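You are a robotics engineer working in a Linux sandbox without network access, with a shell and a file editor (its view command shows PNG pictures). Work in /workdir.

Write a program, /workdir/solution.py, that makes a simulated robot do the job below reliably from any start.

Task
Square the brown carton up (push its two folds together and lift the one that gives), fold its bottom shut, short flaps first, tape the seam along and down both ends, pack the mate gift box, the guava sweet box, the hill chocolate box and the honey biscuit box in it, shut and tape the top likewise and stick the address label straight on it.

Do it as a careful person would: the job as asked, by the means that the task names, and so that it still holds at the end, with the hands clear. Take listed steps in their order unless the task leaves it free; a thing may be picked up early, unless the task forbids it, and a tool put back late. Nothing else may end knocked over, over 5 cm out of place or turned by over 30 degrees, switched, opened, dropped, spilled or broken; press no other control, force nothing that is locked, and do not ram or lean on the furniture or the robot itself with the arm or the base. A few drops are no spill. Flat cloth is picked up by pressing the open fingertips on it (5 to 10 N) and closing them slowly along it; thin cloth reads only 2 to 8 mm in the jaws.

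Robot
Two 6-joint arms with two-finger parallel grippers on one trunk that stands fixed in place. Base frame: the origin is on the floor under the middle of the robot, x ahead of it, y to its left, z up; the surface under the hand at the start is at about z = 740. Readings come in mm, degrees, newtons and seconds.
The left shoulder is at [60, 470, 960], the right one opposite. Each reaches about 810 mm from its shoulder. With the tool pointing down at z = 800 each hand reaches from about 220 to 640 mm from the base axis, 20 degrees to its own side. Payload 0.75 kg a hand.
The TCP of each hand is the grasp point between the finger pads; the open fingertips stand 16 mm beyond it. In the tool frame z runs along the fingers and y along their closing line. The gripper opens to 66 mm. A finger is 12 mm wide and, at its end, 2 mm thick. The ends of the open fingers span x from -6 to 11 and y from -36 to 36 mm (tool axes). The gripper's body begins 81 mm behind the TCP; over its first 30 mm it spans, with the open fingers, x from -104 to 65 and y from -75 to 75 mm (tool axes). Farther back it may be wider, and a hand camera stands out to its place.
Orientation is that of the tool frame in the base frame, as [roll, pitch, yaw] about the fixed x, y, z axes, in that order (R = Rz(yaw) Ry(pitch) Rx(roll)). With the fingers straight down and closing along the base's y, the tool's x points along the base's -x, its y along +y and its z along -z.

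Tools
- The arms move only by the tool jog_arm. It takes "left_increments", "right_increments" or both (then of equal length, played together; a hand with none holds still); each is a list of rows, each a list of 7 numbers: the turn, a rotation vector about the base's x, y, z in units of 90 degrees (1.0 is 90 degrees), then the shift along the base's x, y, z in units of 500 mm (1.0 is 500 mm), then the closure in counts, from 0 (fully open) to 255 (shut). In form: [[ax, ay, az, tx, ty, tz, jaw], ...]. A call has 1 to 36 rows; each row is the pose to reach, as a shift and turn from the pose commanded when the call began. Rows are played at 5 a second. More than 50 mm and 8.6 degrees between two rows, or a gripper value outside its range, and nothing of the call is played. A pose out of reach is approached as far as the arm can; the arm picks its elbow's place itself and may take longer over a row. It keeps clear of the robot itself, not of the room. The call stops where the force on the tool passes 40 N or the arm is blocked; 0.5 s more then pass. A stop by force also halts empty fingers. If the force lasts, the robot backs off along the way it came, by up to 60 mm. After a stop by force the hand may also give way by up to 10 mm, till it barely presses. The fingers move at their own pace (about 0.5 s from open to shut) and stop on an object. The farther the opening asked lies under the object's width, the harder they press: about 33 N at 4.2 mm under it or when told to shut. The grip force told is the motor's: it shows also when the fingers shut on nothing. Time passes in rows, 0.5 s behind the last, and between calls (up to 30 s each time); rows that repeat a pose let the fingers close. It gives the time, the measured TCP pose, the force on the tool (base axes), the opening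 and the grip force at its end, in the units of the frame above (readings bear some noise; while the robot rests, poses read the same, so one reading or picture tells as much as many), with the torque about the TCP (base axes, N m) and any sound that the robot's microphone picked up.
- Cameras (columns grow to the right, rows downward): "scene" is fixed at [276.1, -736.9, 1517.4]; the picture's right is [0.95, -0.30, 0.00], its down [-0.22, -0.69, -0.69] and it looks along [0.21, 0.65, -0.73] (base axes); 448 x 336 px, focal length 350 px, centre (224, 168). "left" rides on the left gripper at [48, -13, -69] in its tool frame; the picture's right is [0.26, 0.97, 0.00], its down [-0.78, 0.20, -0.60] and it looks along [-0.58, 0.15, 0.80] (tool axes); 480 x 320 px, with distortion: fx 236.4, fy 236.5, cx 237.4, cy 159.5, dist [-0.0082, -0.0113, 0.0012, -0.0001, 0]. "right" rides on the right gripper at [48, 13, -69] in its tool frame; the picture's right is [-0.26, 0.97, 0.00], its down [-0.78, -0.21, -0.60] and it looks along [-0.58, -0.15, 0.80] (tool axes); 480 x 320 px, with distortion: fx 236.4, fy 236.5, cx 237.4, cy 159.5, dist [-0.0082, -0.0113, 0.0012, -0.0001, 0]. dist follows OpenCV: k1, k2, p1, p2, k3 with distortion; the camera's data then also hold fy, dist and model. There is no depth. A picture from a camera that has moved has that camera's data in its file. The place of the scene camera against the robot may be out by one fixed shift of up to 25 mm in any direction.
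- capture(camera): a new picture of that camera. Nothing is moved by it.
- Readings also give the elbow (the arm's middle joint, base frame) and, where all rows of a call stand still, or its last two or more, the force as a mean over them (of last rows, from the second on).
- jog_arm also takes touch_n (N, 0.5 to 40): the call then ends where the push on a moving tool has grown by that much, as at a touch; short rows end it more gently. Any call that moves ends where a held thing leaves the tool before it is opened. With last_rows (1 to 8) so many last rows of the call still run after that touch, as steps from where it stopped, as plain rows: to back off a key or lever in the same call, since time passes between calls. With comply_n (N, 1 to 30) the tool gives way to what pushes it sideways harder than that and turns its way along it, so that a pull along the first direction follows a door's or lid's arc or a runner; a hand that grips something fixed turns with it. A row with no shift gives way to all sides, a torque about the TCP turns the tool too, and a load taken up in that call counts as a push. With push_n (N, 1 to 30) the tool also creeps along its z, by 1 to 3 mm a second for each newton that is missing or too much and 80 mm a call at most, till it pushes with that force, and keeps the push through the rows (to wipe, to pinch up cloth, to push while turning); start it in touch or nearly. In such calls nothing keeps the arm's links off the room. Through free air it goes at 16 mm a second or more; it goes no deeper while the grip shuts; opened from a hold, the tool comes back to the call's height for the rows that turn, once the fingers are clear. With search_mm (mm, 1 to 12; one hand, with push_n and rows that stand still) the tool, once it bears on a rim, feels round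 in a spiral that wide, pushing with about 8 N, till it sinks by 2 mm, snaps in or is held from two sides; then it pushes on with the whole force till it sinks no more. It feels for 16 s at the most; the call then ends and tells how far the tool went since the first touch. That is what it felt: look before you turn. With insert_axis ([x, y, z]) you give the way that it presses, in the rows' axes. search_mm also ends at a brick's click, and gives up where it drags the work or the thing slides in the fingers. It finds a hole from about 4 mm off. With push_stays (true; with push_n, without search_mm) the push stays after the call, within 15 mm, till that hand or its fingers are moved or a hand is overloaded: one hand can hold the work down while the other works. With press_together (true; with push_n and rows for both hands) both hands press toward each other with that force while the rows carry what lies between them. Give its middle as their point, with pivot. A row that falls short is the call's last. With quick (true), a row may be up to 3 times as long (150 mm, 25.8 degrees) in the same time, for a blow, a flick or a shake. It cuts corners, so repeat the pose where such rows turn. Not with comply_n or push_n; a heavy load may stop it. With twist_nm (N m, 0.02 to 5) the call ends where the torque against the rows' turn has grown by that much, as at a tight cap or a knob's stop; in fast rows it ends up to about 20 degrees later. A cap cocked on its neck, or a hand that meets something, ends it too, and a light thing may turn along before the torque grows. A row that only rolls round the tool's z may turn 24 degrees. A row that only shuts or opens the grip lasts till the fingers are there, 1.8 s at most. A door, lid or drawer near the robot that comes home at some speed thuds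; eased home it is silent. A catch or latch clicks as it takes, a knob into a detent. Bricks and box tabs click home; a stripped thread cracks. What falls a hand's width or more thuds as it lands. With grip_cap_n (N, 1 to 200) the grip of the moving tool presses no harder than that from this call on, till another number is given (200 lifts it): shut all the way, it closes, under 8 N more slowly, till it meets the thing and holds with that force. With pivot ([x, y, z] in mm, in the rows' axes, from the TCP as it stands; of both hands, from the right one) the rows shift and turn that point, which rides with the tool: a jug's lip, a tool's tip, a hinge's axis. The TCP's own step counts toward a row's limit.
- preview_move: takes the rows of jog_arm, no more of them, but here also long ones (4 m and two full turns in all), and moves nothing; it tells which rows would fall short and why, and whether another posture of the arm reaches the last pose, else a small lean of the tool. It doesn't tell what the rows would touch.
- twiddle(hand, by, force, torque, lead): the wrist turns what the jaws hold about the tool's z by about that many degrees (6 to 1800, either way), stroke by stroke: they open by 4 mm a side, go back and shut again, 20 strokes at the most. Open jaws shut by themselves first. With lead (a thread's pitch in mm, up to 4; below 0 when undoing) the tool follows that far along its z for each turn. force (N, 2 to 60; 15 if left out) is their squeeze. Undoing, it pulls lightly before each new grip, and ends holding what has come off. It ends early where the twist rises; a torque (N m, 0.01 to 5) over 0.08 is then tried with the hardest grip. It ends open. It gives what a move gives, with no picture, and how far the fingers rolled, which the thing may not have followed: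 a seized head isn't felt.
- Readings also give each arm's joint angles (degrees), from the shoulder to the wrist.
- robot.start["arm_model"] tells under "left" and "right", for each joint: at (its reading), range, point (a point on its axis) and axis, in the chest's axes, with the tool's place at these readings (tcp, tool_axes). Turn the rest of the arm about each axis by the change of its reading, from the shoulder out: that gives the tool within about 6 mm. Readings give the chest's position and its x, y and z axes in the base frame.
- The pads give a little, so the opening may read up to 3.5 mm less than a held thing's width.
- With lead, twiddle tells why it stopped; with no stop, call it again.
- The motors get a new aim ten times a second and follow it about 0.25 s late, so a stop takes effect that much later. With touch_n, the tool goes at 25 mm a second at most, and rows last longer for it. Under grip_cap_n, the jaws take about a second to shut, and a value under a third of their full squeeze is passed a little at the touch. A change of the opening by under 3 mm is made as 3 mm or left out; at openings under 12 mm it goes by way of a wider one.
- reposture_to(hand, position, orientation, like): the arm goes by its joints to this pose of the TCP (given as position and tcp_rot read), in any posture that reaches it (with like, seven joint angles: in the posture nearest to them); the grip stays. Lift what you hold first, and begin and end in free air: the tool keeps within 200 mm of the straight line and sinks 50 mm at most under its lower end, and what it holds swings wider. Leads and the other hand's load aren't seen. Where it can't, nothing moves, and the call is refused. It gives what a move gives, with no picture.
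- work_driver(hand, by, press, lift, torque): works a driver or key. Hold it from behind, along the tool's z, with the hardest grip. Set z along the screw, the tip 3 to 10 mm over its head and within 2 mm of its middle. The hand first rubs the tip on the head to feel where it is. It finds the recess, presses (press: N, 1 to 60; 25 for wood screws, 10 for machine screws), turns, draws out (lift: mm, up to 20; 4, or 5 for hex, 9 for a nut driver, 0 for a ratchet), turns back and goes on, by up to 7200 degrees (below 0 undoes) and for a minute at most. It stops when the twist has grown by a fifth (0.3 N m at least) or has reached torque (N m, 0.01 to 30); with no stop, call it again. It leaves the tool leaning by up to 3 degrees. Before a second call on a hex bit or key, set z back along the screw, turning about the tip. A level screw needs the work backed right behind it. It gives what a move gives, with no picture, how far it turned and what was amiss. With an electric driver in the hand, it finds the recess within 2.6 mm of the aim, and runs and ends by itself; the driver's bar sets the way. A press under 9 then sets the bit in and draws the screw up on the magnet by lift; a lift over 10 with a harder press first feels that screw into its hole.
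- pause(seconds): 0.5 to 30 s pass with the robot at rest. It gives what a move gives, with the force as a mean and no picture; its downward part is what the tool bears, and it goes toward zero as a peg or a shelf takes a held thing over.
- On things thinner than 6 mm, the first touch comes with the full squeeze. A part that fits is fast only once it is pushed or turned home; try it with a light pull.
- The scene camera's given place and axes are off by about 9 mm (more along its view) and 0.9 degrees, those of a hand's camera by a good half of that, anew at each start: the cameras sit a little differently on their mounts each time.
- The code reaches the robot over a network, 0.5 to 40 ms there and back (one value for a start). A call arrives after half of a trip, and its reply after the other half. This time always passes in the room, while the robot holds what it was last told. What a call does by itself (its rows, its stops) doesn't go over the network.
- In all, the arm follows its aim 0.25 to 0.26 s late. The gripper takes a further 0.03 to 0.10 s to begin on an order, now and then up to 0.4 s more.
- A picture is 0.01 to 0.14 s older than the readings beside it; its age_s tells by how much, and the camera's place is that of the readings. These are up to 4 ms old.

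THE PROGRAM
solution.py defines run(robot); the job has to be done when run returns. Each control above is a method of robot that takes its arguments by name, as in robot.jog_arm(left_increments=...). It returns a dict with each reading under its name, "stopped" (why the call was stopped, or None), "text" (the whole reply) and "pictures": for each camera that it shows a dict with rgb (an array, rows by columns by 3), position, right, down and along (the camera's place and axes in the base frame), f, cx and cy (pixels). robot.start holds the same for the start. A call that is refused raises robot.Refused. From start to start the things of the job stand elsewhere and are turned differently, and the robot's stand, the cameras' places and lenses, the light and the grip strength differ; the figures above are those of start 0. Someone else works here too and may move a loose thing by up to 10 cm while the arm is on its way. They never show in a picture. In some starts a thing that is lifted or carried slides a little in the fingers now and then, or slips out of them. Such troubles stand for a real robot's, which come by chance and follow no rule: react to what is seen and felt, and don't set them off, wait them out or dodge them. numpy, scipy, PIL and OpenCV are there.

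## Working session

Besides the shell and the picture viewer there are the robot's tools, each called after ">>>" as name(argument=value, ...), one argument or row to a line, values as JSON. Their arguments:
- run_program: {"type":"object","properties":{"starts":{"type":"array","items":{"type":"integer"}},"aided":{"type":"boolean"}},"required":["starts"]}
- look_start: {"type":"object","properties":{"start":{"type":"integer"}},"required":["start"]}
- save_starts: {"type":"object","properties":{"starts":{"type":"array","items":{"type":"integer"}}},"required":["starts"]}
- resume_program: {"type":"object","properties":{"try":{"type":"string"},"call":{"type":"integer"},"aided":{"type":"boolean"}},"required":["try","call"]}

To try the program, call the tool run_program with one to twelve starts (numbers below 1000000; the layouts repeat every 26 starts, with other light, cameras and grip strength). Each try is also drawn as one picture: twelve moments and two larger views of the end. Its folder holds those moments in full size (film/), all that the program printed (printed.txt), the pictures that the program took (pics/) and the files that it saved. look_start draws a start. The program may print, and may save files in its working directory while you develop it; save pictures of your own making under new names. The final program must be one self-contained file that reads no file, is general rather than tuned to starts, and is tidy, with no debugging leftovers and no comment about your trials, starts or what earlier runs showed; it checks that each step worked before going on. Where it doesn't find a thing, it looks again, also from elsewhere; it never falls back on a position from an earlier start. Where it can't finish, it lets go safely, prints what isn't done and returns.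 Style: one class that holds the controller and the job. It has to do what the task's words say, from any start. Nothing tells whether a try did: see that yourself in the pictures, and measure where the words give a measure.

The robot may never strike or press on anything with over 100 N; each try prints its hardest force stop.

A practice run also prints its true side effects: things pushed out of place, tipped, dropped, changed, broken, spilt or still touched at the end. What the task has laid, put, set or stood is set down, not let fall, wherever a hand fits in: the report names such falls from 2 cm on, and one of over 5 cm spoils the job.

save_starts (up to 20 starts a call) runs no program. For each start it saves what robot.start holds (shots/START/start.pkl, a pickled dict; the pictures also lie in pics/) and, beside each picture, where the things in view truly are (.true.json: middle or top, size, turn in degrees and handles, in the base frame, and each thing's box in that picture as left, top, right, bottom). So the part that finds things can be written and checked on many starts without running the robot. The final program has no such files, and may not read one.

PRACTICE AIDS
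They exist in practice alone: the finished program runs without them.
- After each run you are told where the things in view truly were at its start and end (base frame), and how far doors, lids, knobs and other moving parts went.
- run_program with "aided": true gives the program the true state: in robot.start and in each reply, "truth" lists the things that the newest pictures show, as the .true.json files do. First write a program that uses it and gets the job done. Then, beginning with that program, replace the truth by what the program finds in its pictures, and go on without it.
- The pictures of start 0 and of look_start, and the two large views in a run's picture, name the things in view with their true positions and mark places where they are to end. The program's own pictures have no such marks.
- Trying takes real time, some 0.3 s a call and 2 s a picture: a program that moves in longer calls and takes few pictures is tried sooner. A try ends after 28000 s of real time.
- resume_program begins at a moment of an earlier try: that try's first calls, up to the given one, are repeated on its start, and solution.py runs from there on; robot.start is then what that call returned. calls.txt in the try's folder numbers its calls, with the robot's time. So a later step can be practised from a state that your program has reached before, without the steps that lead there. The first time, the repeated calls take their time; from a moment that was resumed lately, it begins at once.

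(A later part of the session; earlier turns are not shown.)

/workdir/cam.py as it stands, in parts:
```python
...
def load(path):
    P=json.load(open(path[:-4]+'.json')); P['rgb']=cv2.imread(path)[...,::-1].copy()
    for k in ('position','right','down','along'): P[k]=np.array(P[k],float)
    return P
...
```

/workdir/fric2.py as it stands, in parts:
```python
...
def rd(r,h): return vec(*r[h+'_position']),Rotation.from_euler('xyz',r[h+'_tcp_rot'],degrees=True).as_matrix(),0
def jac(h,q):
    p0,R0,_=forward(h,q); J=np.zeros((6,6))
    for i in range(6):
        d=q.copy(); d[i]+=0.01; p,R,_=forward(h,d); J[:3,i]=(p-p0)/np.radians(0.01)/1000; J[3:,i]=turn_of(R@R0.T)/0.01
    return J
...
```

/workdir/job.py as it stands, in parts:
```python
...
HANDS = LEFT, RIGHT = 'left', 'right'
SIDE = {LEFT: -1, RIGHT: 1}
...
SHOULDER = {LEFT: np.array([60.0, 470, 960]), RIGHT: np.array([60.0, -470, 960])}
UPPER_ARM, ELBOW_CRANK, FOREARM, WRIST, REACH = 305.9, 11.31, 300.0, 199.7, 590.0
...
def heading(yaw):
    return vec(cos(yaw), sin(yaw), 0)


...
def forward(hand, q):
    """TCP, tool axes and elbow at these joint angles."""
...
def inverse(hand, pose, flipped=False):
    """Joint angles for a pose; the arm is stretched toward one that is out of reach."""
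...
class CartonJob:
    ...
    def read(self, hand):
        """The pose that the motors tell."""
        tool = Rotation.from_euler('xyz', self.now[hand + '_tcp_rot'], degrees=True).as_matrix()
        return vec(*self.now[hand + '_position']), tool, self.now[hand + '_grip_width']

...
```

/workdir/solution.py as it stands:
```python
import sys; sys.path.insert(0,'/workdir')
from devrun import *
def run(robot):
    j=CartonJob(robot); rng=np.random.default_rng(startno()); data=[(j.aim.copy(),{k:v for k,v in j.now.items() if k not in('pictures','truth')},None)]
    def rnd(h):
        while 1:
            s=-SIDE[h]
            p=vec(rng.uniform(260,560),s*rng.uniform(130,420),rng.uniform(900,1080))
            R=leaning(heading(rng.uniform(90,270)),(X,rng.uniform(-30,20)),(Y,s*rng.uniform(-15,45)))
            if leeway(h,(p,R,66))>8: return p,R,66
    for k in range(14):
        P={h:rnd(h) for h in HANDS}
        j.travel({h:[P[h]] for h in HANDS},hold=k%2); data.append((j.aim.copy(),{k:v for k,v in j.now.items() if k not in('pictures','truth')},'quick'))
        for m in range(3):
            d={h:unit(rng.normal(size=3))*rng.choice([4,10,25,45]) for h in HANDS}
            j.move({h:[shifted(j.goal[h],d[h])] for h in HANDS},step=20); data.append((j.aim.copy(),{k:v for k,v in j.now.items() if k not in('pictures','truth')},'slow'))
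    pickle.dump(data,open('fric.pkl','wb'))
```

View /workdir/view/a.png

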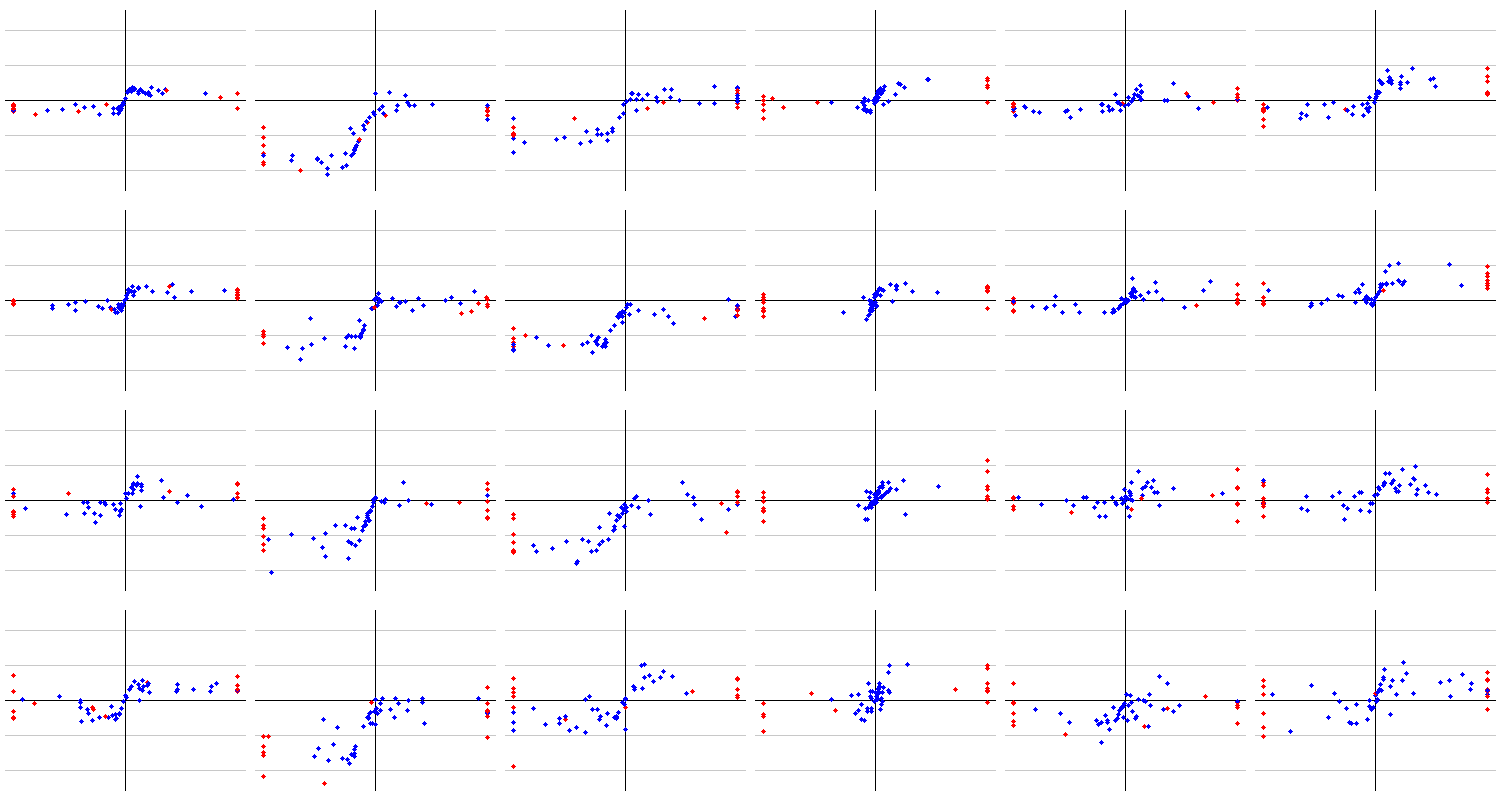

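```bash
cd /workdir; cat > fric3.py <<'E'
exec(open('fric2.py').read().split("DOWN=")[0])
DOWN=np.diag([-1.,1,-1])
def lever(h,q):
    p,R,e=forward(h,q); c=p-R[:,2]*WRIST; u=heading(SIDE[h]*q[0]); m=p-R[:,2]*130
    return (e-SHOULDER[h])@u/300,(c-e)@u/300,(m-c)@u/300
for s in (0,4):
  data=pickle.load(open(f'runs/072_start{s}/fric.pkl','rb'))
  for h in HANDS:
    R0=rd(data[0][1],h)[1]; fix=R0.T@DOWN
    Q=np.array([inverse(h,rd(r,h)) for a,r,k in data]); L=np.array([lever(h,q) for q in Q]); J=np.array([jac(h,q)[2] for q in Q])
    def E(d): return np.array([inverse(h,(a[h][0]+d,a[h][1]@fix)) for a,r,k in data])-Q
    dq=np.vstack([np.zeros(6),np.diff(Q,axis=0)]); S=np.sign(dq)*(np.abs(dq)>.5); S[0]=0
    g=[0*L[:,0],1.3*L[:,0]+L.sum(1),L[:,1]+L[:,2],J[:,3],J[:,4],0*L[:,0]]
    def res(d,show=False):
        e=E(d); out=[]
        for i in range(6):
            m=S[:,i]!=0; m[0]=True
            A=np.c_[S[:,i],g[i]][m]; c=np.linalg.lstsq(A,e[m,i],rcond=None)[0]; out.append(e[m,i]-A@c)
            if show: print('  j',i,'d,sag',c,'rms',out[-1].std().round(2),'n',m.sum(),'g',g[i].mean().round(2),g[i].std().round(2),'first',e[0,i].round(2),'corr w/ load',np.corrcoef(out[-1],S[m,i]*(np.abs(g[i][m])-np.abs(g[i][m]).mean()))[0,1].round(2) if i in(1,2) else '')
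        return np.concatenate([o*w for o,w in zip(out,[1,1,1,.3,.3,.1])])
    d=least_squares(res,np.zeros(3)).x; print(s,h,'delta',d); res(d,True)
E
python3 fric3.py
```

```text
0 left delta [ 0.29 -0.17  8.34]
  j 0 d,sag [0.22 0.  ] rms 0.11 n 36 g 0.0 0.0 first 0.01 corr w/ load 
  j 1 d,sag [ 0.71 -0.43] rms 0.17 n 39 g 2.08 0.51 first -0.81 corr w/ load 0.68
  j 2 d,sag [ 0.54 -0.58] rms 0.18 n 46 g 0.93 0.08 first -0.42 corr w/ load -0.04
  j 3 d,sag [0.19 1.78] rms 0.16 n 30 g 0.06 0.05 first -0.07 corr w/ load 
  j 4 d,sag [ 0.18 -0.04] rms 0.14 n 47 g 0.02 0.04 first 0.02 corr w/ load 
  j 5 d,sag [0.39 0.  ] rms 0.18 n 38 g 0.0 0.0 first 0.22 corr w/ load 
0 right delta [ 0.42 -0.23  8.48]
  j 0 d,sag [0.21 0.  ] rms 0.1 n 35 g 0.0 0.0 first -0.06 corr w/ load 
  j 1 d,sag [ 0.57 -0.44] rms 0.12 n 36 g 1.6 0.38 first -0.7 corr w/ load 0.4
  j 2 d,sag [ 0.43 -0.7 ] rms 0.15 n 39 g 0.98 0.1 first -0.65 corr w/ load 0.11
  j 3 d,sag [0.13 2.  ] rms 0.14 n 27 g 0.04 0.06 first -0.02 corr w/ load 
  j 4 d,sag [0.15 0.52] rms 0.17 n 39 g -0.01 0.05 first 0.18 corr w/ load 
  j 5 d,sag [0.2 0. ] rms 0.21 n 40 g 0.0 0.0 first 0.25 corr w/ load 
4 left delta [ 0.22 -0.98 11.01]
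  j 0 d,sag [0.21 0.  ] rms 0.23 n 39 g 0.0 0.0 first 0.05 corr w/ load 
  j 1 d,sag [ 0.6  -0.41] rms 0.25 n 35 g 1.53 0.55 first -0.92 corr w/ load 0.3
  j 2 d,sag [ 0.55 -0.65] rms 0.36 n 42 g 0.99 0.04 first -0.56 corr w/ load -0.05
  j 3 d,sag [0.07 3.12] rms 0.22 n 25 g 0.04 0.07 first -0.02 corr w/ load 
  j 4 d,sag [ 0.15 -2.31] rms 0.27 n 41 g -0.01 0.03 first 0.13 corr w/ load 
  j 5 d,sag [0.2 0. ] rms 0.26 n 45 g 0.0 0.0 first 0.26 corr w/ load 
4 right delta [-0.23  0.18  5.52]
  j 0 d,sag [0.29 0.  ] rms 0.25 n 43 g 0.0 0.0 first 0.06 corr w/ load 
  j 1 d,sag [ 0.74 -0.57] rms 0.34 n 37 g 1.65 0.56 first -0.96 corr w/ load 0.3
  j 2 d,sag [ 0.4  -0.03] rms 0.45 n 42 g 0.95 0.08 first 0.18 corr w/ load -0.15
  j 3 d,sag [0.17 3.54] rms 0.22 n 29 g 0.05 0.06 first -0.04 corr w/ load 
  j 4 d,sag [0.09 1.96] rms 0.31 n 42 g 0.01 0.04 first -0.38 corr w/ load 
  j 5 d,sag [0.32 0.  ] rms 0.38 n 41 g 0.0 0.0 first 0.27 corr w/ load 
```

```bash
cd /workdir; cat >> fric3.py <<'E'
e=E(vec(0,0,8.5)); print(data[3][1]['text'][:900])
for k in range(0,22): print(data[k][2],'dq',dq[k].round(1),'e',e[k],'tau',-jac(h,Q[k]).T@np.r_[data[k][1].get(h+'_mean force',data[k][1][h+'_force']),data[k][1][h+'_moment']])
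E
python3 fric3.py | tail -42
```

```text
left_position: [393.8, 349.7, 1084.7]
left_tcp_rot: [-135.9, 0.8, 158.4]
left_force: [-6.2, 0.3, -2.1]
left_moment: [0.08, 0.01, -0.1]
left_grip_width: 66.1
left_finger_force: 0.1
left_joint angles: [-1.5, 4.8, 0.0, 90.2, 41.1, 101.6, -21.0]
left_elbow: [145.0, 471.9, 1254.0]
right_position: [333.3, -344.3, 1018.2]
right_tcp_rot: [176.5, -6.8, -100.0]
right_force: [-2.4, -2.2, 0.8]
right_moment: [-0.04, 0.09, 0.05]
right_grip_width: 66.1
right_finger_force: 0.0
right_joint angles: [26.9, -5.9, 0.0, 105.2, -3.3, 87.6, -52.6]
right_elbow: [84.9, -457.0, 1265.0]
left joints allow a turn about the tool's z of: [150.0, -190.0]
right joints allow a turn about the tool's z of: [220.0, -120.0]
chest position: [-0.0, 0.0, 960.2]
chest axes: [[1.0, 0.0, 0.0], [0.0, 1.0, 0.0], [0.0, 0.0, 1.0]]
None dq [0. 0. 0. 0. 0. 0.] e [ 0.02 -1.04 -0.3  -0.04  0.17  0.23] tau [0.03 0.28 0.25 0.04 0.03 0.04]
quick dq [  1.1 -11.5   8.4  -2.5   9.5 -78. ] e [ 0.44 -1.69  0.03 -0.3   0.56  0.31] tau [ 0.03 -0.07  1.77  0.04  1.31 -0.08]
slow dq [-7.4 -1.7  2.7 -0.8 -1.2 -7.4] e [-0.03 -1.36  0.12 -0.31 -0.06  0.05] tau [-0.15  0.07  1.87 -0.16  1.09 -0.1 ]
slow dq [ 0.1  0.6  0.  -0.  -1.  -0. ] e [ 0.32 -0.4  -0.52 -0.24  0.01  0.54] tau [ 0.25  0.32 -0.65  0.18 -0.74  0.06]
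slow dq [-0.1 -0.   1.9  0.1 -1.4 -0.1] e [ 0.07 -1.54  0.11 -0.33  0.07  0.36] tau [ 0.06 -0.16  1.74  0.04  1.17 -0.01]
quick dq [-32.1   8.6  12.2  54.3 -24.3  39.9] e [-0.57 -0.44 -0.02  0.6   0.36  0.3 ] tau [-0.04  0.9   0.98 -0.27 -0.07  0.12]
slow dq [ 1.   0.4 -0.3  0.1 -0.6  1.5] e [-0.08 -0.28 -0.84  0.67  0.23  0.15] tau [-0.55  0.28 -1.55  0.59 -1.08  0.11]
slow dq [ 0.   0.  -0.1  0.3  0.3  0.1] e [-0.47 -0.83 -0.84  0.06  0.57  0.34] tau [-0.82 -0.35 -0.95  0.2  -0.36  0.04]
slow dq [-2.2  3.5 -4.  -0.3  1.6 -0.7] e [-0.44 -0.4  -0.98 -0.2   0.59 -0.14] tau [-1.05 -0.04 -1.8   0.23 -1.08 -0.09]
quick dq [ 63.5  -0.2  -3.7 -61.9   3.3  94. ] e [ 0.2  -0.4  -0.83 -0.42  0.35  0.39] tau [ 0.04 -0.02 -1.78 -0.13 -1.08  0.07]
slow dq [-2.4  2.4 -4.1 -0.3  1.3 -2.5] e [-0.3  -0.33 -0.82 -0.18  0.1  -0.21] tau [ 0.22 -0.28 -1.69 -0.26 -0.94 -0.13]
slow dq [ 1.5  1.5 -5.   0.1  3.8  0.7] e [ 0.17 -0.23 -1.03  0.06  0.24  0.23] tau [ 0.56 -0.46 -1.95  0.22 -1.04  0.1 ]
slow dq [ 6.1  1.8 -2.7  0.6  2.   5.5] e [ 0.45 -0.37 -1.1  -0.    0.42  0.59] tau [ 0.4  -0.4  -1.94  0.13 -1.05  0.1 ]
quick dq [-42.8   9.6 -31.1  31.3   5.7 -83.1] e [ 0.67  0.37 -2.58 -0.1   0.73  0.77] tau [-0.7  -0.89 -2.63  0.17 -1.77 -0.07]
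slow dq [  3.5   9.9 -15.4  -0.9   4.1   4.7] e [ 0.26 -0.25 -1.69 -0.14  0.55  0.77] tau [-0.77 -1.09 -2.84  0.19 -2.26  0.08]
slow dq [-0.   0.3 -0.1  0.  -0.1 -0.1] e [-0.08 -0.58 -1.16 -0.07  0.38  0.34] tau [-0.48 -1.6  -3.19  0.29 -2.33 -0.01]
slow dq [  1.   19.6 -36.1  -0.5  14.6   6.5] e [ 0.25  1.9  -5.58  0.28  2.72  1.26] tau [-0.26  0.77 -0.29 -0.08 -1.25  0.06]
quick dq [-32.1 -74.5 108.2  11.7 -12.4  -0.1] e [-0.57 -1.44  0.05  0.3   1.08  0.48] tau [ 0.33 -0.12  1.37 -0.35  0.85 -0.09]
slow dq [-0.7 -1.9  0.9  0.2  1.8  0.1] e [-0.57 -0.87 -1.43  0.01  1.3   0.87] tau [ 0.09 -0.47  0.1   0.05  0.62  0.09]
slow dq [10.7 -3.1  0.9  0.7 -4.3 10.5] e [ 0.18 -0.65 -0.25  0.21  0.25  0.44] tau [ 0.53  0.14  1.77 -0.15  0.86  0.08]
slow dq [ 0.5  0.  -1.3  0.   0.9  1.4] e [ 0.36 -0.06 -1.07  0.12  0.29  0.46] tau [-0.12 -0.31 -1.58  0.63 -0.56  0.08]
quick dq [ -2.1  41.  -15.4  18.4 -30.7 -70.1] e [-0.27 -0.66 -0.15  0.6  -0.31 -0.49] tau [-0.94  0.05 -1.71  0.29 -1.19 -0.05]
```

```bash
cd /workdir; sed -n 150,300p dev.py; for r in 014 024 025 031; do echo "=== $r"; cat runs/${r}_start13/solution.py; done
```

```text
            n=max(len(s.seg((*s.cmd[h],0),b[h],step,turn)) for h in b)
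            r=s.play({h:s.seg((*s.cmd[h],s.jaw[h]),b[h],n=n) for h in b},quiet=True)
            for h,v in ways.items():
                e=v[k][0]-s.pose(h)[0]; o=off[h]+gain*e; off[h]=o*min(1,cap/np.linalg.norm(o+1e-9))
                if log: print('   #%d'%s.n,h[0],'miss',-e,'off',off[h],'F',s.F(h))
            if r['stopped'] or max(np.linalg.norm(s.F(h)) for h in ways)>fmax: print('   follow ended'); return None
        return off
    def touch(s,h,u,dist=40,n=5):
        u=unit(u); p0=s.pose(h)[0]
        for k in range(6):
            a=s.pose(h)[0]; rest=dist-(a-p0)@u
            r=s.go(h,s.c(h)+u*max(rest,12),step=5,touch_n=n,quiet=True)
            if not r['stopped']: return False
            if k and (s.pose(h)[0]-a)@u<1.5: return True
    def ang(s,n): 
        t=s.truth.get('brown carton '+n); return t['now'] if t else float('nan')
    def state(s,tag='',cam='scene',pic=None):
        s.truth={}; s.cap(cam,pic); out=[]
        for n,t in sorted(s.truth.items()):
            if 'now' in t: out.append('%s %.0f'%(''.join(w[0] for w in n.split()[2:]),t['now']))
        c=s.truth.get('brown carton') or s.truth.get('brown carton back wall') or {}
        print('#%d'%s.n,tag,'front' if 'brown carton' in s.truth else 'back',c.get('centre'),c.get('yaw'),c.get('tilt'),' '.join(out))
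    def F(s,h): return np.array(s.r.get(h+'_mean force',s.r[h+'_force']))
def startno(): return int(os.getcwd().split('start')[-1])
def gunR(e,t=-X):
    e=np.radians(e); gx=-(np.cos(e)*t+np.sin(e)*Z); gy=-np.sin(e)*t+np.cos(e)*Z
    return np.column_stack([gx,gy,np.cross(gx,gy)])
FL=np.diag([-1.,1,-1])
def gunpose(P,e,t=-X,gx=-52,beta=0):
    G=gunR(e,t); return np.asarray(P,float)-G@A(141.5-gx,-33.5,0),G@Ry(-beta)@FL
def wallpose(h,C,G,phi,gap,ds=35,tau=30,da=0,cam=1):
    """both fingertips across an end wall; G=(axis bottom->top, long to the left, front->back)"""
    a,l,n=G.T; sg=-SIDE[h]; phi,tau=np.radians([phi,tau])
    w=n*np.sin(phi)-l*np.cos(phi); o=sg*(l*np.sin(phi)+n*np.cos(phi))
    z=-o*np.cos(tau)+a*np.sin(tau); R=frame(z,x=cam*a)
    return C+sg*(118+gap)*l+2*o+ds*w+da*a-R@A(0,0,16),R
def flappose(H,out,a,gam,r=64,dl=0,back=0,cam=1):
    """pinch of a standing flap with hinge middle H, outward normal out, folded inward by a;
    the hand leans by gam toward Z x out, its camera to that side (cam=1) or the other"""
    out=unit(out); l=np.cross(Z,out); a,g=np.radians([a,gam]); f=Z*np.cos(a)-out*np.sin(a)
    z=-f*np.cos(g)-l*np.sin(g)
    return H+r*f+dl*l-back*z,frame(z,x=cam*l)
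def standing(d):
    """centre, long axis (right->left), cross direction (front->back) of the standing carton from the truth"""
    P={}
    for k in ('left','right','front','back'):
        t=d.truth.get('brown carton' if k=='front' else 'brown carton %s wall'%k)
        if t: P[k]=A(*t['centre'][:2],0); continue
        for e in ('bottom','top'):
            t=d.truth.get('brown carton %s %s flap'%(k,e))
            if t: P[k]=A(*t['pivot'][:2],0)
    c=np.mean([(P[a]+P[b])/2 for a,b in (('left','right'),('front','back')) if a in P and b in P],0)
    l=unit(P['left']-c if 'left' in P else c-P['right']); w=unit(P['back']-c if 'back' in P else c-P['front'])
    return c,l,w
def wipe(H,out,side,a,w=66,r=66,tau=0,gam=0,back=0,dz=0,ds=0,x=None):
    """outer pad on a flap (hinge middle H) folded by a; hand leans outward by tau, toward side by gam"""
    a,tau,gam=np.radians([a,tau,gam]); f=Z*np.cos(a)-out*np.sin(a); nn=out*np.cos(a)+Z*np.sin(a)
    z=(-Z*np.cos(gam)-side*np.sin(gam))*np.cos(tau)-out*np.sin(tau)
    R=frame(z,x=-side*np.cos(gam)+Z*np.sin(gam) if x is None else x); y=R[:,1]*np.sign(R[:,1]@out)
    return (H+Z*dz+ds*side+r*f+2*nn-w/2*y-R@A(0,0,16+back),R,255*(1-w/66) if w>4 else 255)
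def corner(H,o,s,rho,w,dz=0,ds=0,do=0,gam=55,skew=12,d=44):
    """the jaws round the end of a long flap (hinge middle H, outward o), the inner finger on the short flap at end s"""
    g=np.radians(gam); R=frame(-s*np.sin(g)-Z*np.cos(g),x=-Z)
    R=rv(np.cross(o,Z)*rho)@rv(np.cross(s,o)*skew)@R
    sg=np.sign(R[:,1]@(rv(np.cross(o,Z)*rho)@o))
    Q=H+(122+ds)*s+(do-3)*o+Z*(dz-2+(2+0.5*(d-ds))*np.sin(np.radians(rho)))
    return Q-R@A(6+0.325*d,-sg*w/2,16-d),R,255*(1-w/66)
def pliers(H,o,s,rho,w,u=45,dz=0,ds=0,gam=55,d=28):
    """as corner, but rolling about the inner finger's back, which rests on the rim u from the long wall"""
    g=np.radians(gam); R=frame(-s*np.sin(g)-Z*np.cos(g),x=-Z); T=rv(np.cross(o,Z)*rho)
    R=T@rv(np.cross(s,o)*(10+rho/8))@R; sg=np.sign(R[:,1]@(T@o))
    return H+(122+ds)*s-u*o+Z*(dz-2)-R@A(6+0.325*d,-sg*(w/2+2+0.46*d),16-d),R,255*(1-w/66)

def gunstate(d,tag=''):
    g=d.truth.get('red tape gun')
    if not g or 'handles' not in g: print('  no gun',g); return
    p,R=d.pose('right'); c=A(*g['centre']); gy=R[:,1]*-np.sign(R[:,0]@(c-p)); gx=unit(c-A(*g['handles'][0])-17*gy); gy=unit(gy-gx*(gx@gy))
    G=np.column_stack([gx,gy,np.cross(gx,gy)]); P=c+G@A(141.5,-50.5,0)
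    print('  ',tag,'roller',P,'in tool',R.T@(P-p),'tcp in gun',G.T@(p-c),'beta %.0f'%np.degrees(np.arcsin(gx@R[:,2])),[k for k in d.truth if 'tape' in k and 'gun' not in k])
    return P
def sq(h,c,n,phi,tau,gap=0,cam=1):
    """both fingertips across a long wall, turned by phi about n"""
    o=-SIDE[h]*n; a=rv(n*phi)@Z; t=np.radians(tau)
    R=frame(-o*np.cos(t)-a*np.sin(t),x=cam*a)
    return c+(89+gap)*o-R@A(0,0,16),R,0
def straddle(c,out,side,u,z,th,s=65,gam=12,w=66):
    """open jaws astride a long flap; the inner fingertip u from its hinge and z above it; leaning inward by th"""
    t,g=np.radians([th,gam]); y=out*np.cos(t)+Z*np.sin(t); up=Z*np.cos(t)-out*np.sin(t)
    zz=-up*np.cos(g)-side*np.sin(g); R=frame(zz,x=-side*np.cos(g)+up*np.sin(g))
    return c+(87-u)*out+s*side+z*Z+w/2*y-R@A(0,0,16),R,255*(1-w/66)
def hold(c,side,n,z=-8,s=70,dn=-15,tau=45,w=0):
    t=np.radians(tau); R=frame(-Z*np.cos(t)-side*np.sin(t),x=-n)
    return c+s*side+dn*n+z*Z-R@A(0,0,16),R,255
=== 014
import sys; sys.path.insert(0,'/workdir')
from dev import *
def tilt(t): return frame(A(0,np.sin(np.radians(t)),-np.cos(np.radians(t))),Y)
def run(robot):
    d=Dev(robot); k=startno()//26
    hL,hR=[(2,8.5),(0,8.5),(2,6),(2,11)][k%4]
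    o=A(417,53,0); W=lambda x,y,z:o+A(x,y,z)
    RL=tilt(-35); RR=tilt(35)
    tipL=A(0,33,16); tipR=A(0,-33,16)
    d.play({'right':d.jpath('right',W(2,-424,790)-RR@tipR,RR,0),'left':d.jpath('left',W(3,10,790)-RL@tipL,RL,0)},quiet=True)
    d.both([d.c('left')-Z*32],[d.c('right')-Z*32],step=10,quiet=True)
    g={}
    for h,t,R,up in (('left',tipL,RL,hL),('right',tipR,RR,hR)):
        d.touch(h,-Z); p=d.tip(h,t); print('tip',p,d.F(h)); p[2]+=up; g[h]=(p-R@t,R)
        d.go(h,d.c(h)+Z*(up+2),quiet=True)
    d.settle(g,rot=False,tol=1,n=6)
    print('set',d.tip('left',tipL),d.tip('right',tipR))
    def st(tag):
        d.cap('scene'); c=d.truth['brown carton']
        print(tag,'L',d.tip('left',tipL),d.F('left'),'R',d.tip('right',tipR),d.F('right'),'e',d.pose('right')[0]-d.c('right'),'lw',d.ang('left wall'),'z',c['centre'][2])
    d.go('right',d.c('right')+Y*42,step=8,quiet=True); st('touch')
    d.go('right',d.c('right')+Z*25,step=8,quiet=True); st('lift')
    for i in range(8):
        r=d.go('right',d.c('right')+Y*6,hold=2,quiet=True); st('push')
        if r['stopped'] or d.ang('left wall')>5 or np.linalg.norm(d.F('right'))>35: break
=== 024
import sys; sys.path.insert(0,'/workdir')
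from dev import *
def tilt(t): return frame(A(0,np.sin(np.radians(t)),-np.cos(np.radians(t))),Y)
def run(robot):
    d=Dev(robot,(22,29))
    RR=tilt(35); tipR=A(0,-33,16)
    def st(tag,pic=None):
        d.cap('scene',pic); c=d.truth['brown carton']
        print(tag,'R',d.tip('right',tipR),d.F('right'),'lw',d.ang('left wall'),c['centre'],c['yaw'],c['tilt'])
    d.go('left',d.c('left')+A(0,30,60),d.c('left')+A(-40,150,200),quiet=True)
    H=A(421,-197,744)
    def at(phi,r=160):
        a=np.radians(phi); return (H+r*A(0,-np.cos(a),np.sin(a))-RR@tipR,RR)
    for top in (130,140):
        d.go('right',*[at(a) for a in np.linspace(102,top,5)],step=12,hold=1,quiet=True); st(top,'s%d'%top)
        d.go('right',*[at(a,165) for a in np.linspace(top,95,5)],at(92,210),step=12,hold=3,quiet=True); st('free','t%d'%top)
        if d.ang('left wall')<75: break
        b=d.truth['brown carton back wall']['centre']; H[1]=d.truth['brown carton']['centre'][1]-120
        f=d.ang('left wall'); d.go('right',at(f+5,200),at(f+5,160),step=10,quiet=True)
=== 025
import sys; sys.path.insert(0,'/workdir')
from dev import *
def tilt(t): return frame(A(0,np.sin(np.radians(t)),-np.cos(np.radians(t))),Y)
def run(robot):
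    d=Dev(robot,(24,32))
    RR=tilt(35); tipR=A(0,-33,16)
    H=A(421,-211,744)
    def at(phi,r=160):
        a=np.radians(phi); return (H+r*A(0,-np.cos(a),np.sin(a))-RR@tipR,RR)
    d.go('right',*[at(a,168) for a in np.linspace(130,95,5)],at(92,210),step=12,hold=3,quiet=True); d.state('free',pic='a0')
    d.go('right',d.c('right')+A(-20,-150,30),quiet=True); d.state('free',pic='a1')
    d.call('pause',seconds=15); d.state('free',pic='a2')
=== 031
import sys; sys.path.insert(0,'/workdir')
from dev import *
def flap(H,th,gam=20,depth=64,back=0,dl=0):
    """H: middle of the back flap's hinge"""
    G=Ry(th); a,l,n=G.T; g=np.radians(gam); z=a*np.cos(g)+l*np.sin(g)
    return H-depth*a+dl*l-back*z,frame(z,y=-n)
def run(robot):
    d=Dev(robot,(25,36))
    H=A(371,-155,907)
    def at(*a,j=0,dz=0,**k):
        p,R=flap(*a,dl=-10,**k); return (p+Z*dz,R,j)
    d.go('right',d.c('right')+A(0,-60,30),quiet=True)
    d.jgo('right',*at(H,8,back=55,dz=130),quiet=True)
    d.go('right',at(H,8,back=55,dz=-12),hold=1); d.state('near',pic='a1'); d.cap('right','r1')
    d.go('right',at(H,5,dz=-4),step=15,hold=1,quiet=True)
    d.go('right',at(H,0,j=255),hold=4); d.state('held')
    for k,(x,z,th) in enumerate([(365,960,10),(365,1000,35),(400,1000,65),(440,990,90),(440,980,105)]):
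        d.go('right',at(A(x,-135,z),th,j=255),step=20,turn=6,hold=2); d.state('%d'%th,pic='a%d'%(k+2))
    for k,(x,z,th) in enumerate([(445,960,100),(450,945,95),(455,928,90)]):
        d.go('right',at(A(x,-135,z),th,j=255),step=10,turn=6,hold=2); d.state('%d'%th)
    d.go('right',at(A(x,-135,z),th),hold=3,quiet=True); d.go('right',at(A(x,-135,z),th,back=80),step=20,quiet=True); d.state('free',pic='a7')
```

```bash
cd /workdir; for r in 022 040 042 049 050 052 053; do echo "=== $r"; tail -n +3 runs/${r}_start13/solution.py; done; cat runs/022_start13/printed.txt | cut -c1-200
```

```text
=== 022
def tilt(t): return frame(A(0,np.sin(np.radians(t)),-np.cos(np.radians(t))),Y)
def run(robot):
    d=Dev(robot,(14,19))
    RL=tilt(-35); RR=tilt(35)
    tipL=A(0,33,16); tipR=A(0,-33,16)
    def st(tag,pic=None):
        d.cap('scene',pic); c=d.truth['brown carton']
        print(tag,'L',d.tip('left',tipL),d.F('left'),'R',d.tip('right',tipR),d.F('right'),'lw',d.ang('left wall'),c['centre'],c['yaw'],c['tilt'])
    t0=d.tip('right',tipR); a0=np.radians(9.1); H=t0-170*A(0,-np.cos(a0),np.sin(a0))
    def at(phi,pre,r=165):
        a=np.radians(phi); return (H+r*A(0,-np.cos(a),np.sin(a))+A(0,pre,6)-RR@tipR,RR)
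    d.go('right',at(14,14),at(20,10),step=8,hold=1,quiet=True); st('20')
    c=d.c('left'); d.play({'left':[(c+RL@Y*33*k/6,RL,255*k/6) for k in range(1,7)]},quiet=True); tipL=A(0,0,16); st('shut')
    last=20
    for phi in (45,70,90):
        d.go('right',*[at(a,8) for a in np.linspace(last,phi,5)[1:]],step=12,hold=1,quiet=True); last=phi; st(phi,'s%d'%phi)
    d.go('right',d.c('right')+A(0,-70,20),step=10,hold=3,quiet=True); st('free','t0')
    d.call('pause',seconds=5); st('free5','t1')
=== 040
def wipe(h,c,l,n,a,w=66,r=50,dz=0,tau=0,back=0,dn=15):
    """outer fingertip on a short flap; w: opening"""
    out=-SIDE[h]*np.cross(Z,n); a,tau=np.radians([a,tau]); f=Z*np.cos(a)-out*np.sin(a); nn=out*np.cos(a)+Z*np.sin(a)
    z=-Z*np.cos(tau)-out*np.sin(tau); z=z*np.cos(0.17)+n*np.sin(0.17); R=frame(z,x=-n); y=R[:,1]*np.sign(R[:,1]@out)
    return (c+Z*(923+dz)-SIDE[h]*122*l+dn*n+r*f+2*nn-w/2*y-R@A(0,0,16+back),R,255*(1-w/66) if w>4 else 255)
def run(robot):
    d=Dev(robot,(39,55))
    B=A(452,-90,927)
    d.grip('right',0,3,quiet=True); d.go('right',flappose(B,X,0,-28,dl=-10,cam=-1,back=90),quiet=True)
    d.state('free'); c,l,n=standing(d) if d.n>0 and 'brown carton back wall' in d.truth and d.truth['brown carton back wall']['centre'][2]>800 else (A(365,-65,0),Y,Rz(-17)@X); print(c,l,n)
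    op=lambda h,**k: (*wipe(h,c,l,n,0,3.5,**k)[:2],0)
    d.play({h:d.jpath(h,*op(h,back=85,tau=15)) for h in SIDE},quiet=True)
    d.both(*[[op(h,back=45,tau=8),op(h)] for h in SIDE],step=15,quiet=True); d.state('in')
    d.both(*[[wipe(h,c,l,n,0,3.5)] for h in SIDE],hold=3); d.state('pinch',pic='a1')
    if min(d.r[h+'_grip_width'] for h in SIDE)<1: return
    n=Rz(2)@np.cross(l,Z)
    d.both(*[[wipe(h,c,l,n,0,3.5)] for h in SIDE],turn=4,hold=1); d.state('sq',pic='a2')
    for k,seq in enumerate([((8,14),(16,24),(24,34)),((36,46),(48,58),(60,66)),((75,66),(90,66)),((105,66),(120,66),(135,66))]):
        d.both(*[[wipe(h,c,l,n,a,w,tau=a/9) for a,w in seq] for h in SIDE],step=6,hold=1); d.state('%d'%seq[-1][0],pic='a%d'%(k+3))
        if max(np.linalg.norm(d.F(h)) for h in SIDE)>20: return
    d.both(*[[wipe(h,c,l,n,100,dz=120,tau=28)] for h in SIDE],step=25,quiet=True); d.state('up',pic='a7')
=== 042
def wipe(h,c,l,n,a,w=66,r=66,dz=0,tau=0,back=0,dn=15):
    """outer fingertip on a short flap; w: opening"""
    out=-SIDE[h]*np.cross(Z,n); a,tau=np.radians([a,tau]); f=Z*np.cos(a)-out*np.sin(a); nn=out*np.cos(a)+Z*np.sin(a)
    z=-Z*np.cos(tau)-out*np.sin(tau); z=z*np.cos(0.17)+n*np.sin(0.17); R=frame(z,x=-n); y=R[:,1]*np.sign(R[:,1]@out)
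    return (c+Z*(923+dz)-SIDE[h]*122*l+dn*n+r*f+2*nn-w/2*y-R@A(0,0,16+back),R,255*(1-w/66) if w>4 else 255)
def run(robot):
    d=Dev(robot,(41,71))
    c,l,n=A(371.2,-67.5,0),Rz(-1)@Y,Rz(-18)@X
    n=Rz(2)@np.cross(l,Z)
    off={h:d.c(h)-wipe(h,c,l,n,60,40,tau=12)[0] for h in SIDE}
    for k,seq in enumerate([((75,36),(90,32)),((102,30),(114,30)),((124,30),(132,30))]):
        off=d.follow({h:[wipe(h,c,l,n,a,w,tau=min((a-30)/2,30),r=66-max(0,a-90)/4) for a,w in seq] for h in SIDE},off,log=True); d.state('%d'%seq[-1][0],pic='a%d'%(k+3))
        if not off: break
    d.both(*[[wipe(h,c,l,n,100,30,dz=30,tau=30),wipe(h,c,l,n,100,30,dz=125,tau=35)] for h in SIDE],step=25,quiet=True); d.state('up',pic='a7')
=== 049
def run(robot):
    d=Dev(robot,(47,84))
    c,n=A(371.5,-71,927),Rz(-5)@X; l=np.cross(Z,n)
    def P(h,rho,w,**k):
        out=-SIDE[h]*n
        return corner(c+87*out,out,-SIDE[h]*l,rho,w,d=32,**k)
    d.both(*[[d.c(h)+Z*50-SIDE[h]*Y*60] for h in SIDE],quiet=True)
    d.play({h:d.jpath(h,*P(h,10,66,dz=100,ds=60,do=-25),flip=h=='left') for h in SIDE},quiet=True)
    d.both(*[[P(h,10,66,dz=50,ds=15,do=-25),P(h,10,66,dz=35,do=-25),P(h,10,50,dz=-8,do=-18)] for h in SIDE],step=20,quiet=True); d.state('down',pic='a1')
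    for k,(rho,w) in enumerate(((20,20),(42,16),(64,14))):
        d.both(*[[P(h,rho,w,dz=-8,do=-3)] for h in SIDE],step=15,turn=5,quiet=k<2); d.state('%d'%rho,pic='a%d'%(k+2))
    d.call('pause',seconds=6); d.state('held')
    d.both(*[[P(h,50,30,dz=0,do=-8),P(h,45,44,dz=0,ds=70,do=-14),P(h,30,44,dz=70,ds=90)] for h in SIDE],step=15,turn=5,quiet=True); d.state('out',pic='a7')
    try: c,l,n=standing(d); n=np.cross(l,Z); c=c+927*Z; print(c,l)
    except Exception: pass
    def P(h,a,w,**k):
        out=SIDE[h]*n
        return wipe(c+87*out,out,-SIDE[h]*l,a,w,gam=48,ds=5,**k)
    d.play({h:d.jpath(h,*P(h,10,60,back=150,dz=20)) for h in SIDE},quiet=True)
    d.both(*[[P(h,10,60,back=b) for b in (70,0)] for h in SIDE],step=20,quiet=True); d.state('in',pic='b0')
    off=None
    for k,seq in enumerate([((25,44),(35,36)),((46,36),(60,36)),((75,34),(90,30),)]):
        off=d.follow({h:[P(h,a,w,tau=max(0,a)/6,r=62) for a,w in seq] for h in SIDE},off,log=k>0,gain=0.5,fmax=26); d.state('%d'%seq[-1][0],pic='b%d'%(k+1))
        if not off: break
=== 050
def run(robot):
    d=Dev(robot,(47,84))
    c,n=A(371.5,-71,927),Rz(-5)@X; l=np.cross(Z,n)
    d.both(*[[d.c(h)+Z*70-SIDE[h]*Y*60] for h in SIDE],quiet=True)
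    d.go('left',d.c('left')+Y*150,quiet=True)
    G=lambda c,n,back=0: flappose(c-87*n,-n,0,18,r=66,dl=20,back=back,cam=1)
    d.jgo('right',*G(c,n,80),0,quiet=True); d.go('right',G(c,n),step=25,quiet=True); d.grip('right',255)
    c2=A(376,-100,930)
    d.go('right',*[G(c+(c2-c)*k/5,Rz(-5+50*k/5)@X) for k in range(1,6)],step=15,turn=5,hold=1,quiet=True); d.grip('right',0,quiet=True)
    d.go('right',G(c2,Rz(45)@X,90),quiet=True); d.state('moved',pic='a0')
    try: c,l,n=standing(d)
    except Exception: c,l=c2*A(1,1,0),Rz(45)@Y
    n=np.cross(l,Z); c=c+927*Z; print(c,l)
    def P(h,rho,w,**k):
        out=-SIDE[h]*n
        return pliers(c+87*out,out,-SIDE[h]*l,rho,w,**k)
    d.go('right',d.c('right')+A(60,-120,30),quiet=True)
    d.play({h:d.jpath(h,*P(h,25,66,dz=90,ds=70,u=35)) for h in SIDE},quiet=True)
    d.both(*[[P(h,20,66,dz=45,ds=25,u=38),P(h,18,66,dz=30,u=38),P(h,18,66,dz=-15,u=42)] for h in SIDE],step=20); d.state('down',pic='a1')
    for k,(rho,w,u) in enumerate(((30,58,47),(45,40,52),(60,20,52),(72,9,50))):
        d.both(*[[P(h,rho,w,dz=-15,u=u)] for h in SIDE],step=15,turn=4,quiet=k<2); d.state('%d'%rho,pic='a%d'%(k+2))
=== 052
def run(robot):
    d=Dev(robot,(50,105)); d.lax=1
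    c,n=A(387,-93,927),Rz(58)@X; l=np.cross(Z,n)
    d.call('pause',seconds=3)
    d.cmd={h:d.pose(h) for h in SIDE}
    def P(h,rho,w,**k):
        out=-SIDE[h]*n
        return pliers(c+87*out,out,-SIDE[h]*l,rho,w,**k)
    d.both(*[[(d.c(h)+Z*6,None,120),(d.c(h)+Z*20-SIDE[h]*l*45,P(h,45,40,gam=50)[1],60),(d.c(h)+Z*50-SIDE[h]*l*55,P(h,30,40,gam=30)[1]),(d.c(h)+Z*110-SIDE[h]*l*45-Y*40*(h=="right"),P(h,10,40,gam=15)[1])] for h in SIDE],step=15,quiet=True); d.state('out',pic='a0')
    if 'dry' not in os.getcwd(): c,l,n=standing(d); n=np.cross(l,Z); c=c+927*Z
    print(c,l)
    def W(h,a,w,**k):
        out=-SIDE[h]*n
        return wipe(c+87*out,out,-SIDE[h]*l,a,w,gam=20,x=-SIDE[h]*l,**k)
    d.play({h:d.jpath(h,*W(h,5,60,back=70,tau=25,ds=20)) for h in SIDE},quiet=True)
    d.both(*[[W(h,5,60,back=b,tau=25,ds=10) for b in (40,0)] for h in SIDE],step=20,quiet=True); d.state('in',pic='b0')
    off=None
    for k,seq in enumerate([((20,55),(32,50)),((46,44),(60,40)),((75,36),(90,36),)]):
        off=d.follow({h:[W(h,a,w,tau=25,r=60,ds=5+a/2.2) for a,w in seq] for h in SIDE},off,log=True,gain=0.5,fmax=26); d.state('%d'%seq[-1][0],pic='b%d'%(k+1))
        if not off: break
=== 053
def run(robot):
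    d=Dev(robot,(52,120)); d.lax=1
    c,n=A(386,-105,927),Rz(71)@X; l=np.cross(Z,n)
    def W(h,a,w,**k):
        out=-SIDE[h]*n
        return wipe(c+87*out,out,-SIDE[h]*l,a,w,gam=20,x=-SIDE[h]*l,**k)
    h='left'
    d.go(h,(d.pose(h)[0]+Z*5,d.pose(h)[1],0),W(h,35,66,tau=25,r=64,ds=60),step=15); d.state('open',pic='a0')
    off=d.follow({h:[W(h,a,66,tau=t,r=62,ds=65,dz=dz) for a,t,dz in ((50,20,0),(65,15,0),(80,5,0),(90,0,-2),(90,0,-4))]},log=True,gain=0.5,fmax=22); d.state('shut',pic='a1')
    d.go('right',(d.c('right')+Z*30,None,0),d.c('right')+A(0,-150,120)); d.state('free',pic='a2')
    d.cap('left','a3')
    print(d.truth)
20 L [426.   73.1 747.3] [-1.5  8.   2.1] R [ 424.6 -332.9  797.1] [-0.3 -9.1 -4.2] lw 14.8 [425.0, -50.0, 744.0] -91.0 1
shut L [432.2  72.8 751.8] [5.  5.1 4.9] R [ 425.  -332.6  798.6] [-1.2 -9.7 -1.6] lw 18.4 [428.0, -51.0, 742.0] -91.0 0
45 L [432.3  74.1 751.9] [1.9 6.9 5.5] R [ 427.8 -295.6  861. ] [ -2.7 -10.4   2.5] lw 43.4 [428.0, -52.0, 742.0] -91.0 0
70 L [432.2  74.2 751.5] [2.2 4.7 1.6] R [ 428.2 -224.8  907.2] [-4.5 -6.1  3.4] lw 73.0 [428.0, -54.0, 742.0] -91.0 0
90 L [433.1  74.5 751.8] [0.8 4.6 1. ] R [ 429.9 -173.2  911.1] [-3.4 -6.5  1.9] lw 107.5 [428.0, -100.0, 746.0] -91.0 1
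free L [420.5  62.9 752.2] [-0.7  1.1  1.1] R [ 424.2 -227.5  928.3] [ 6.2  3.  -0.8] lw 37.2 [423.0, -67.0, 742.0] -90.0 0
free5 L [420.3  62.5 752.2] [-0.7  0.9  1. ] R [ 423.7 -227.9  928.4] [ 5.8  2.9 -0.9] lw 37.2 [423.0, -67.0, 742.0] -90.0 0
```

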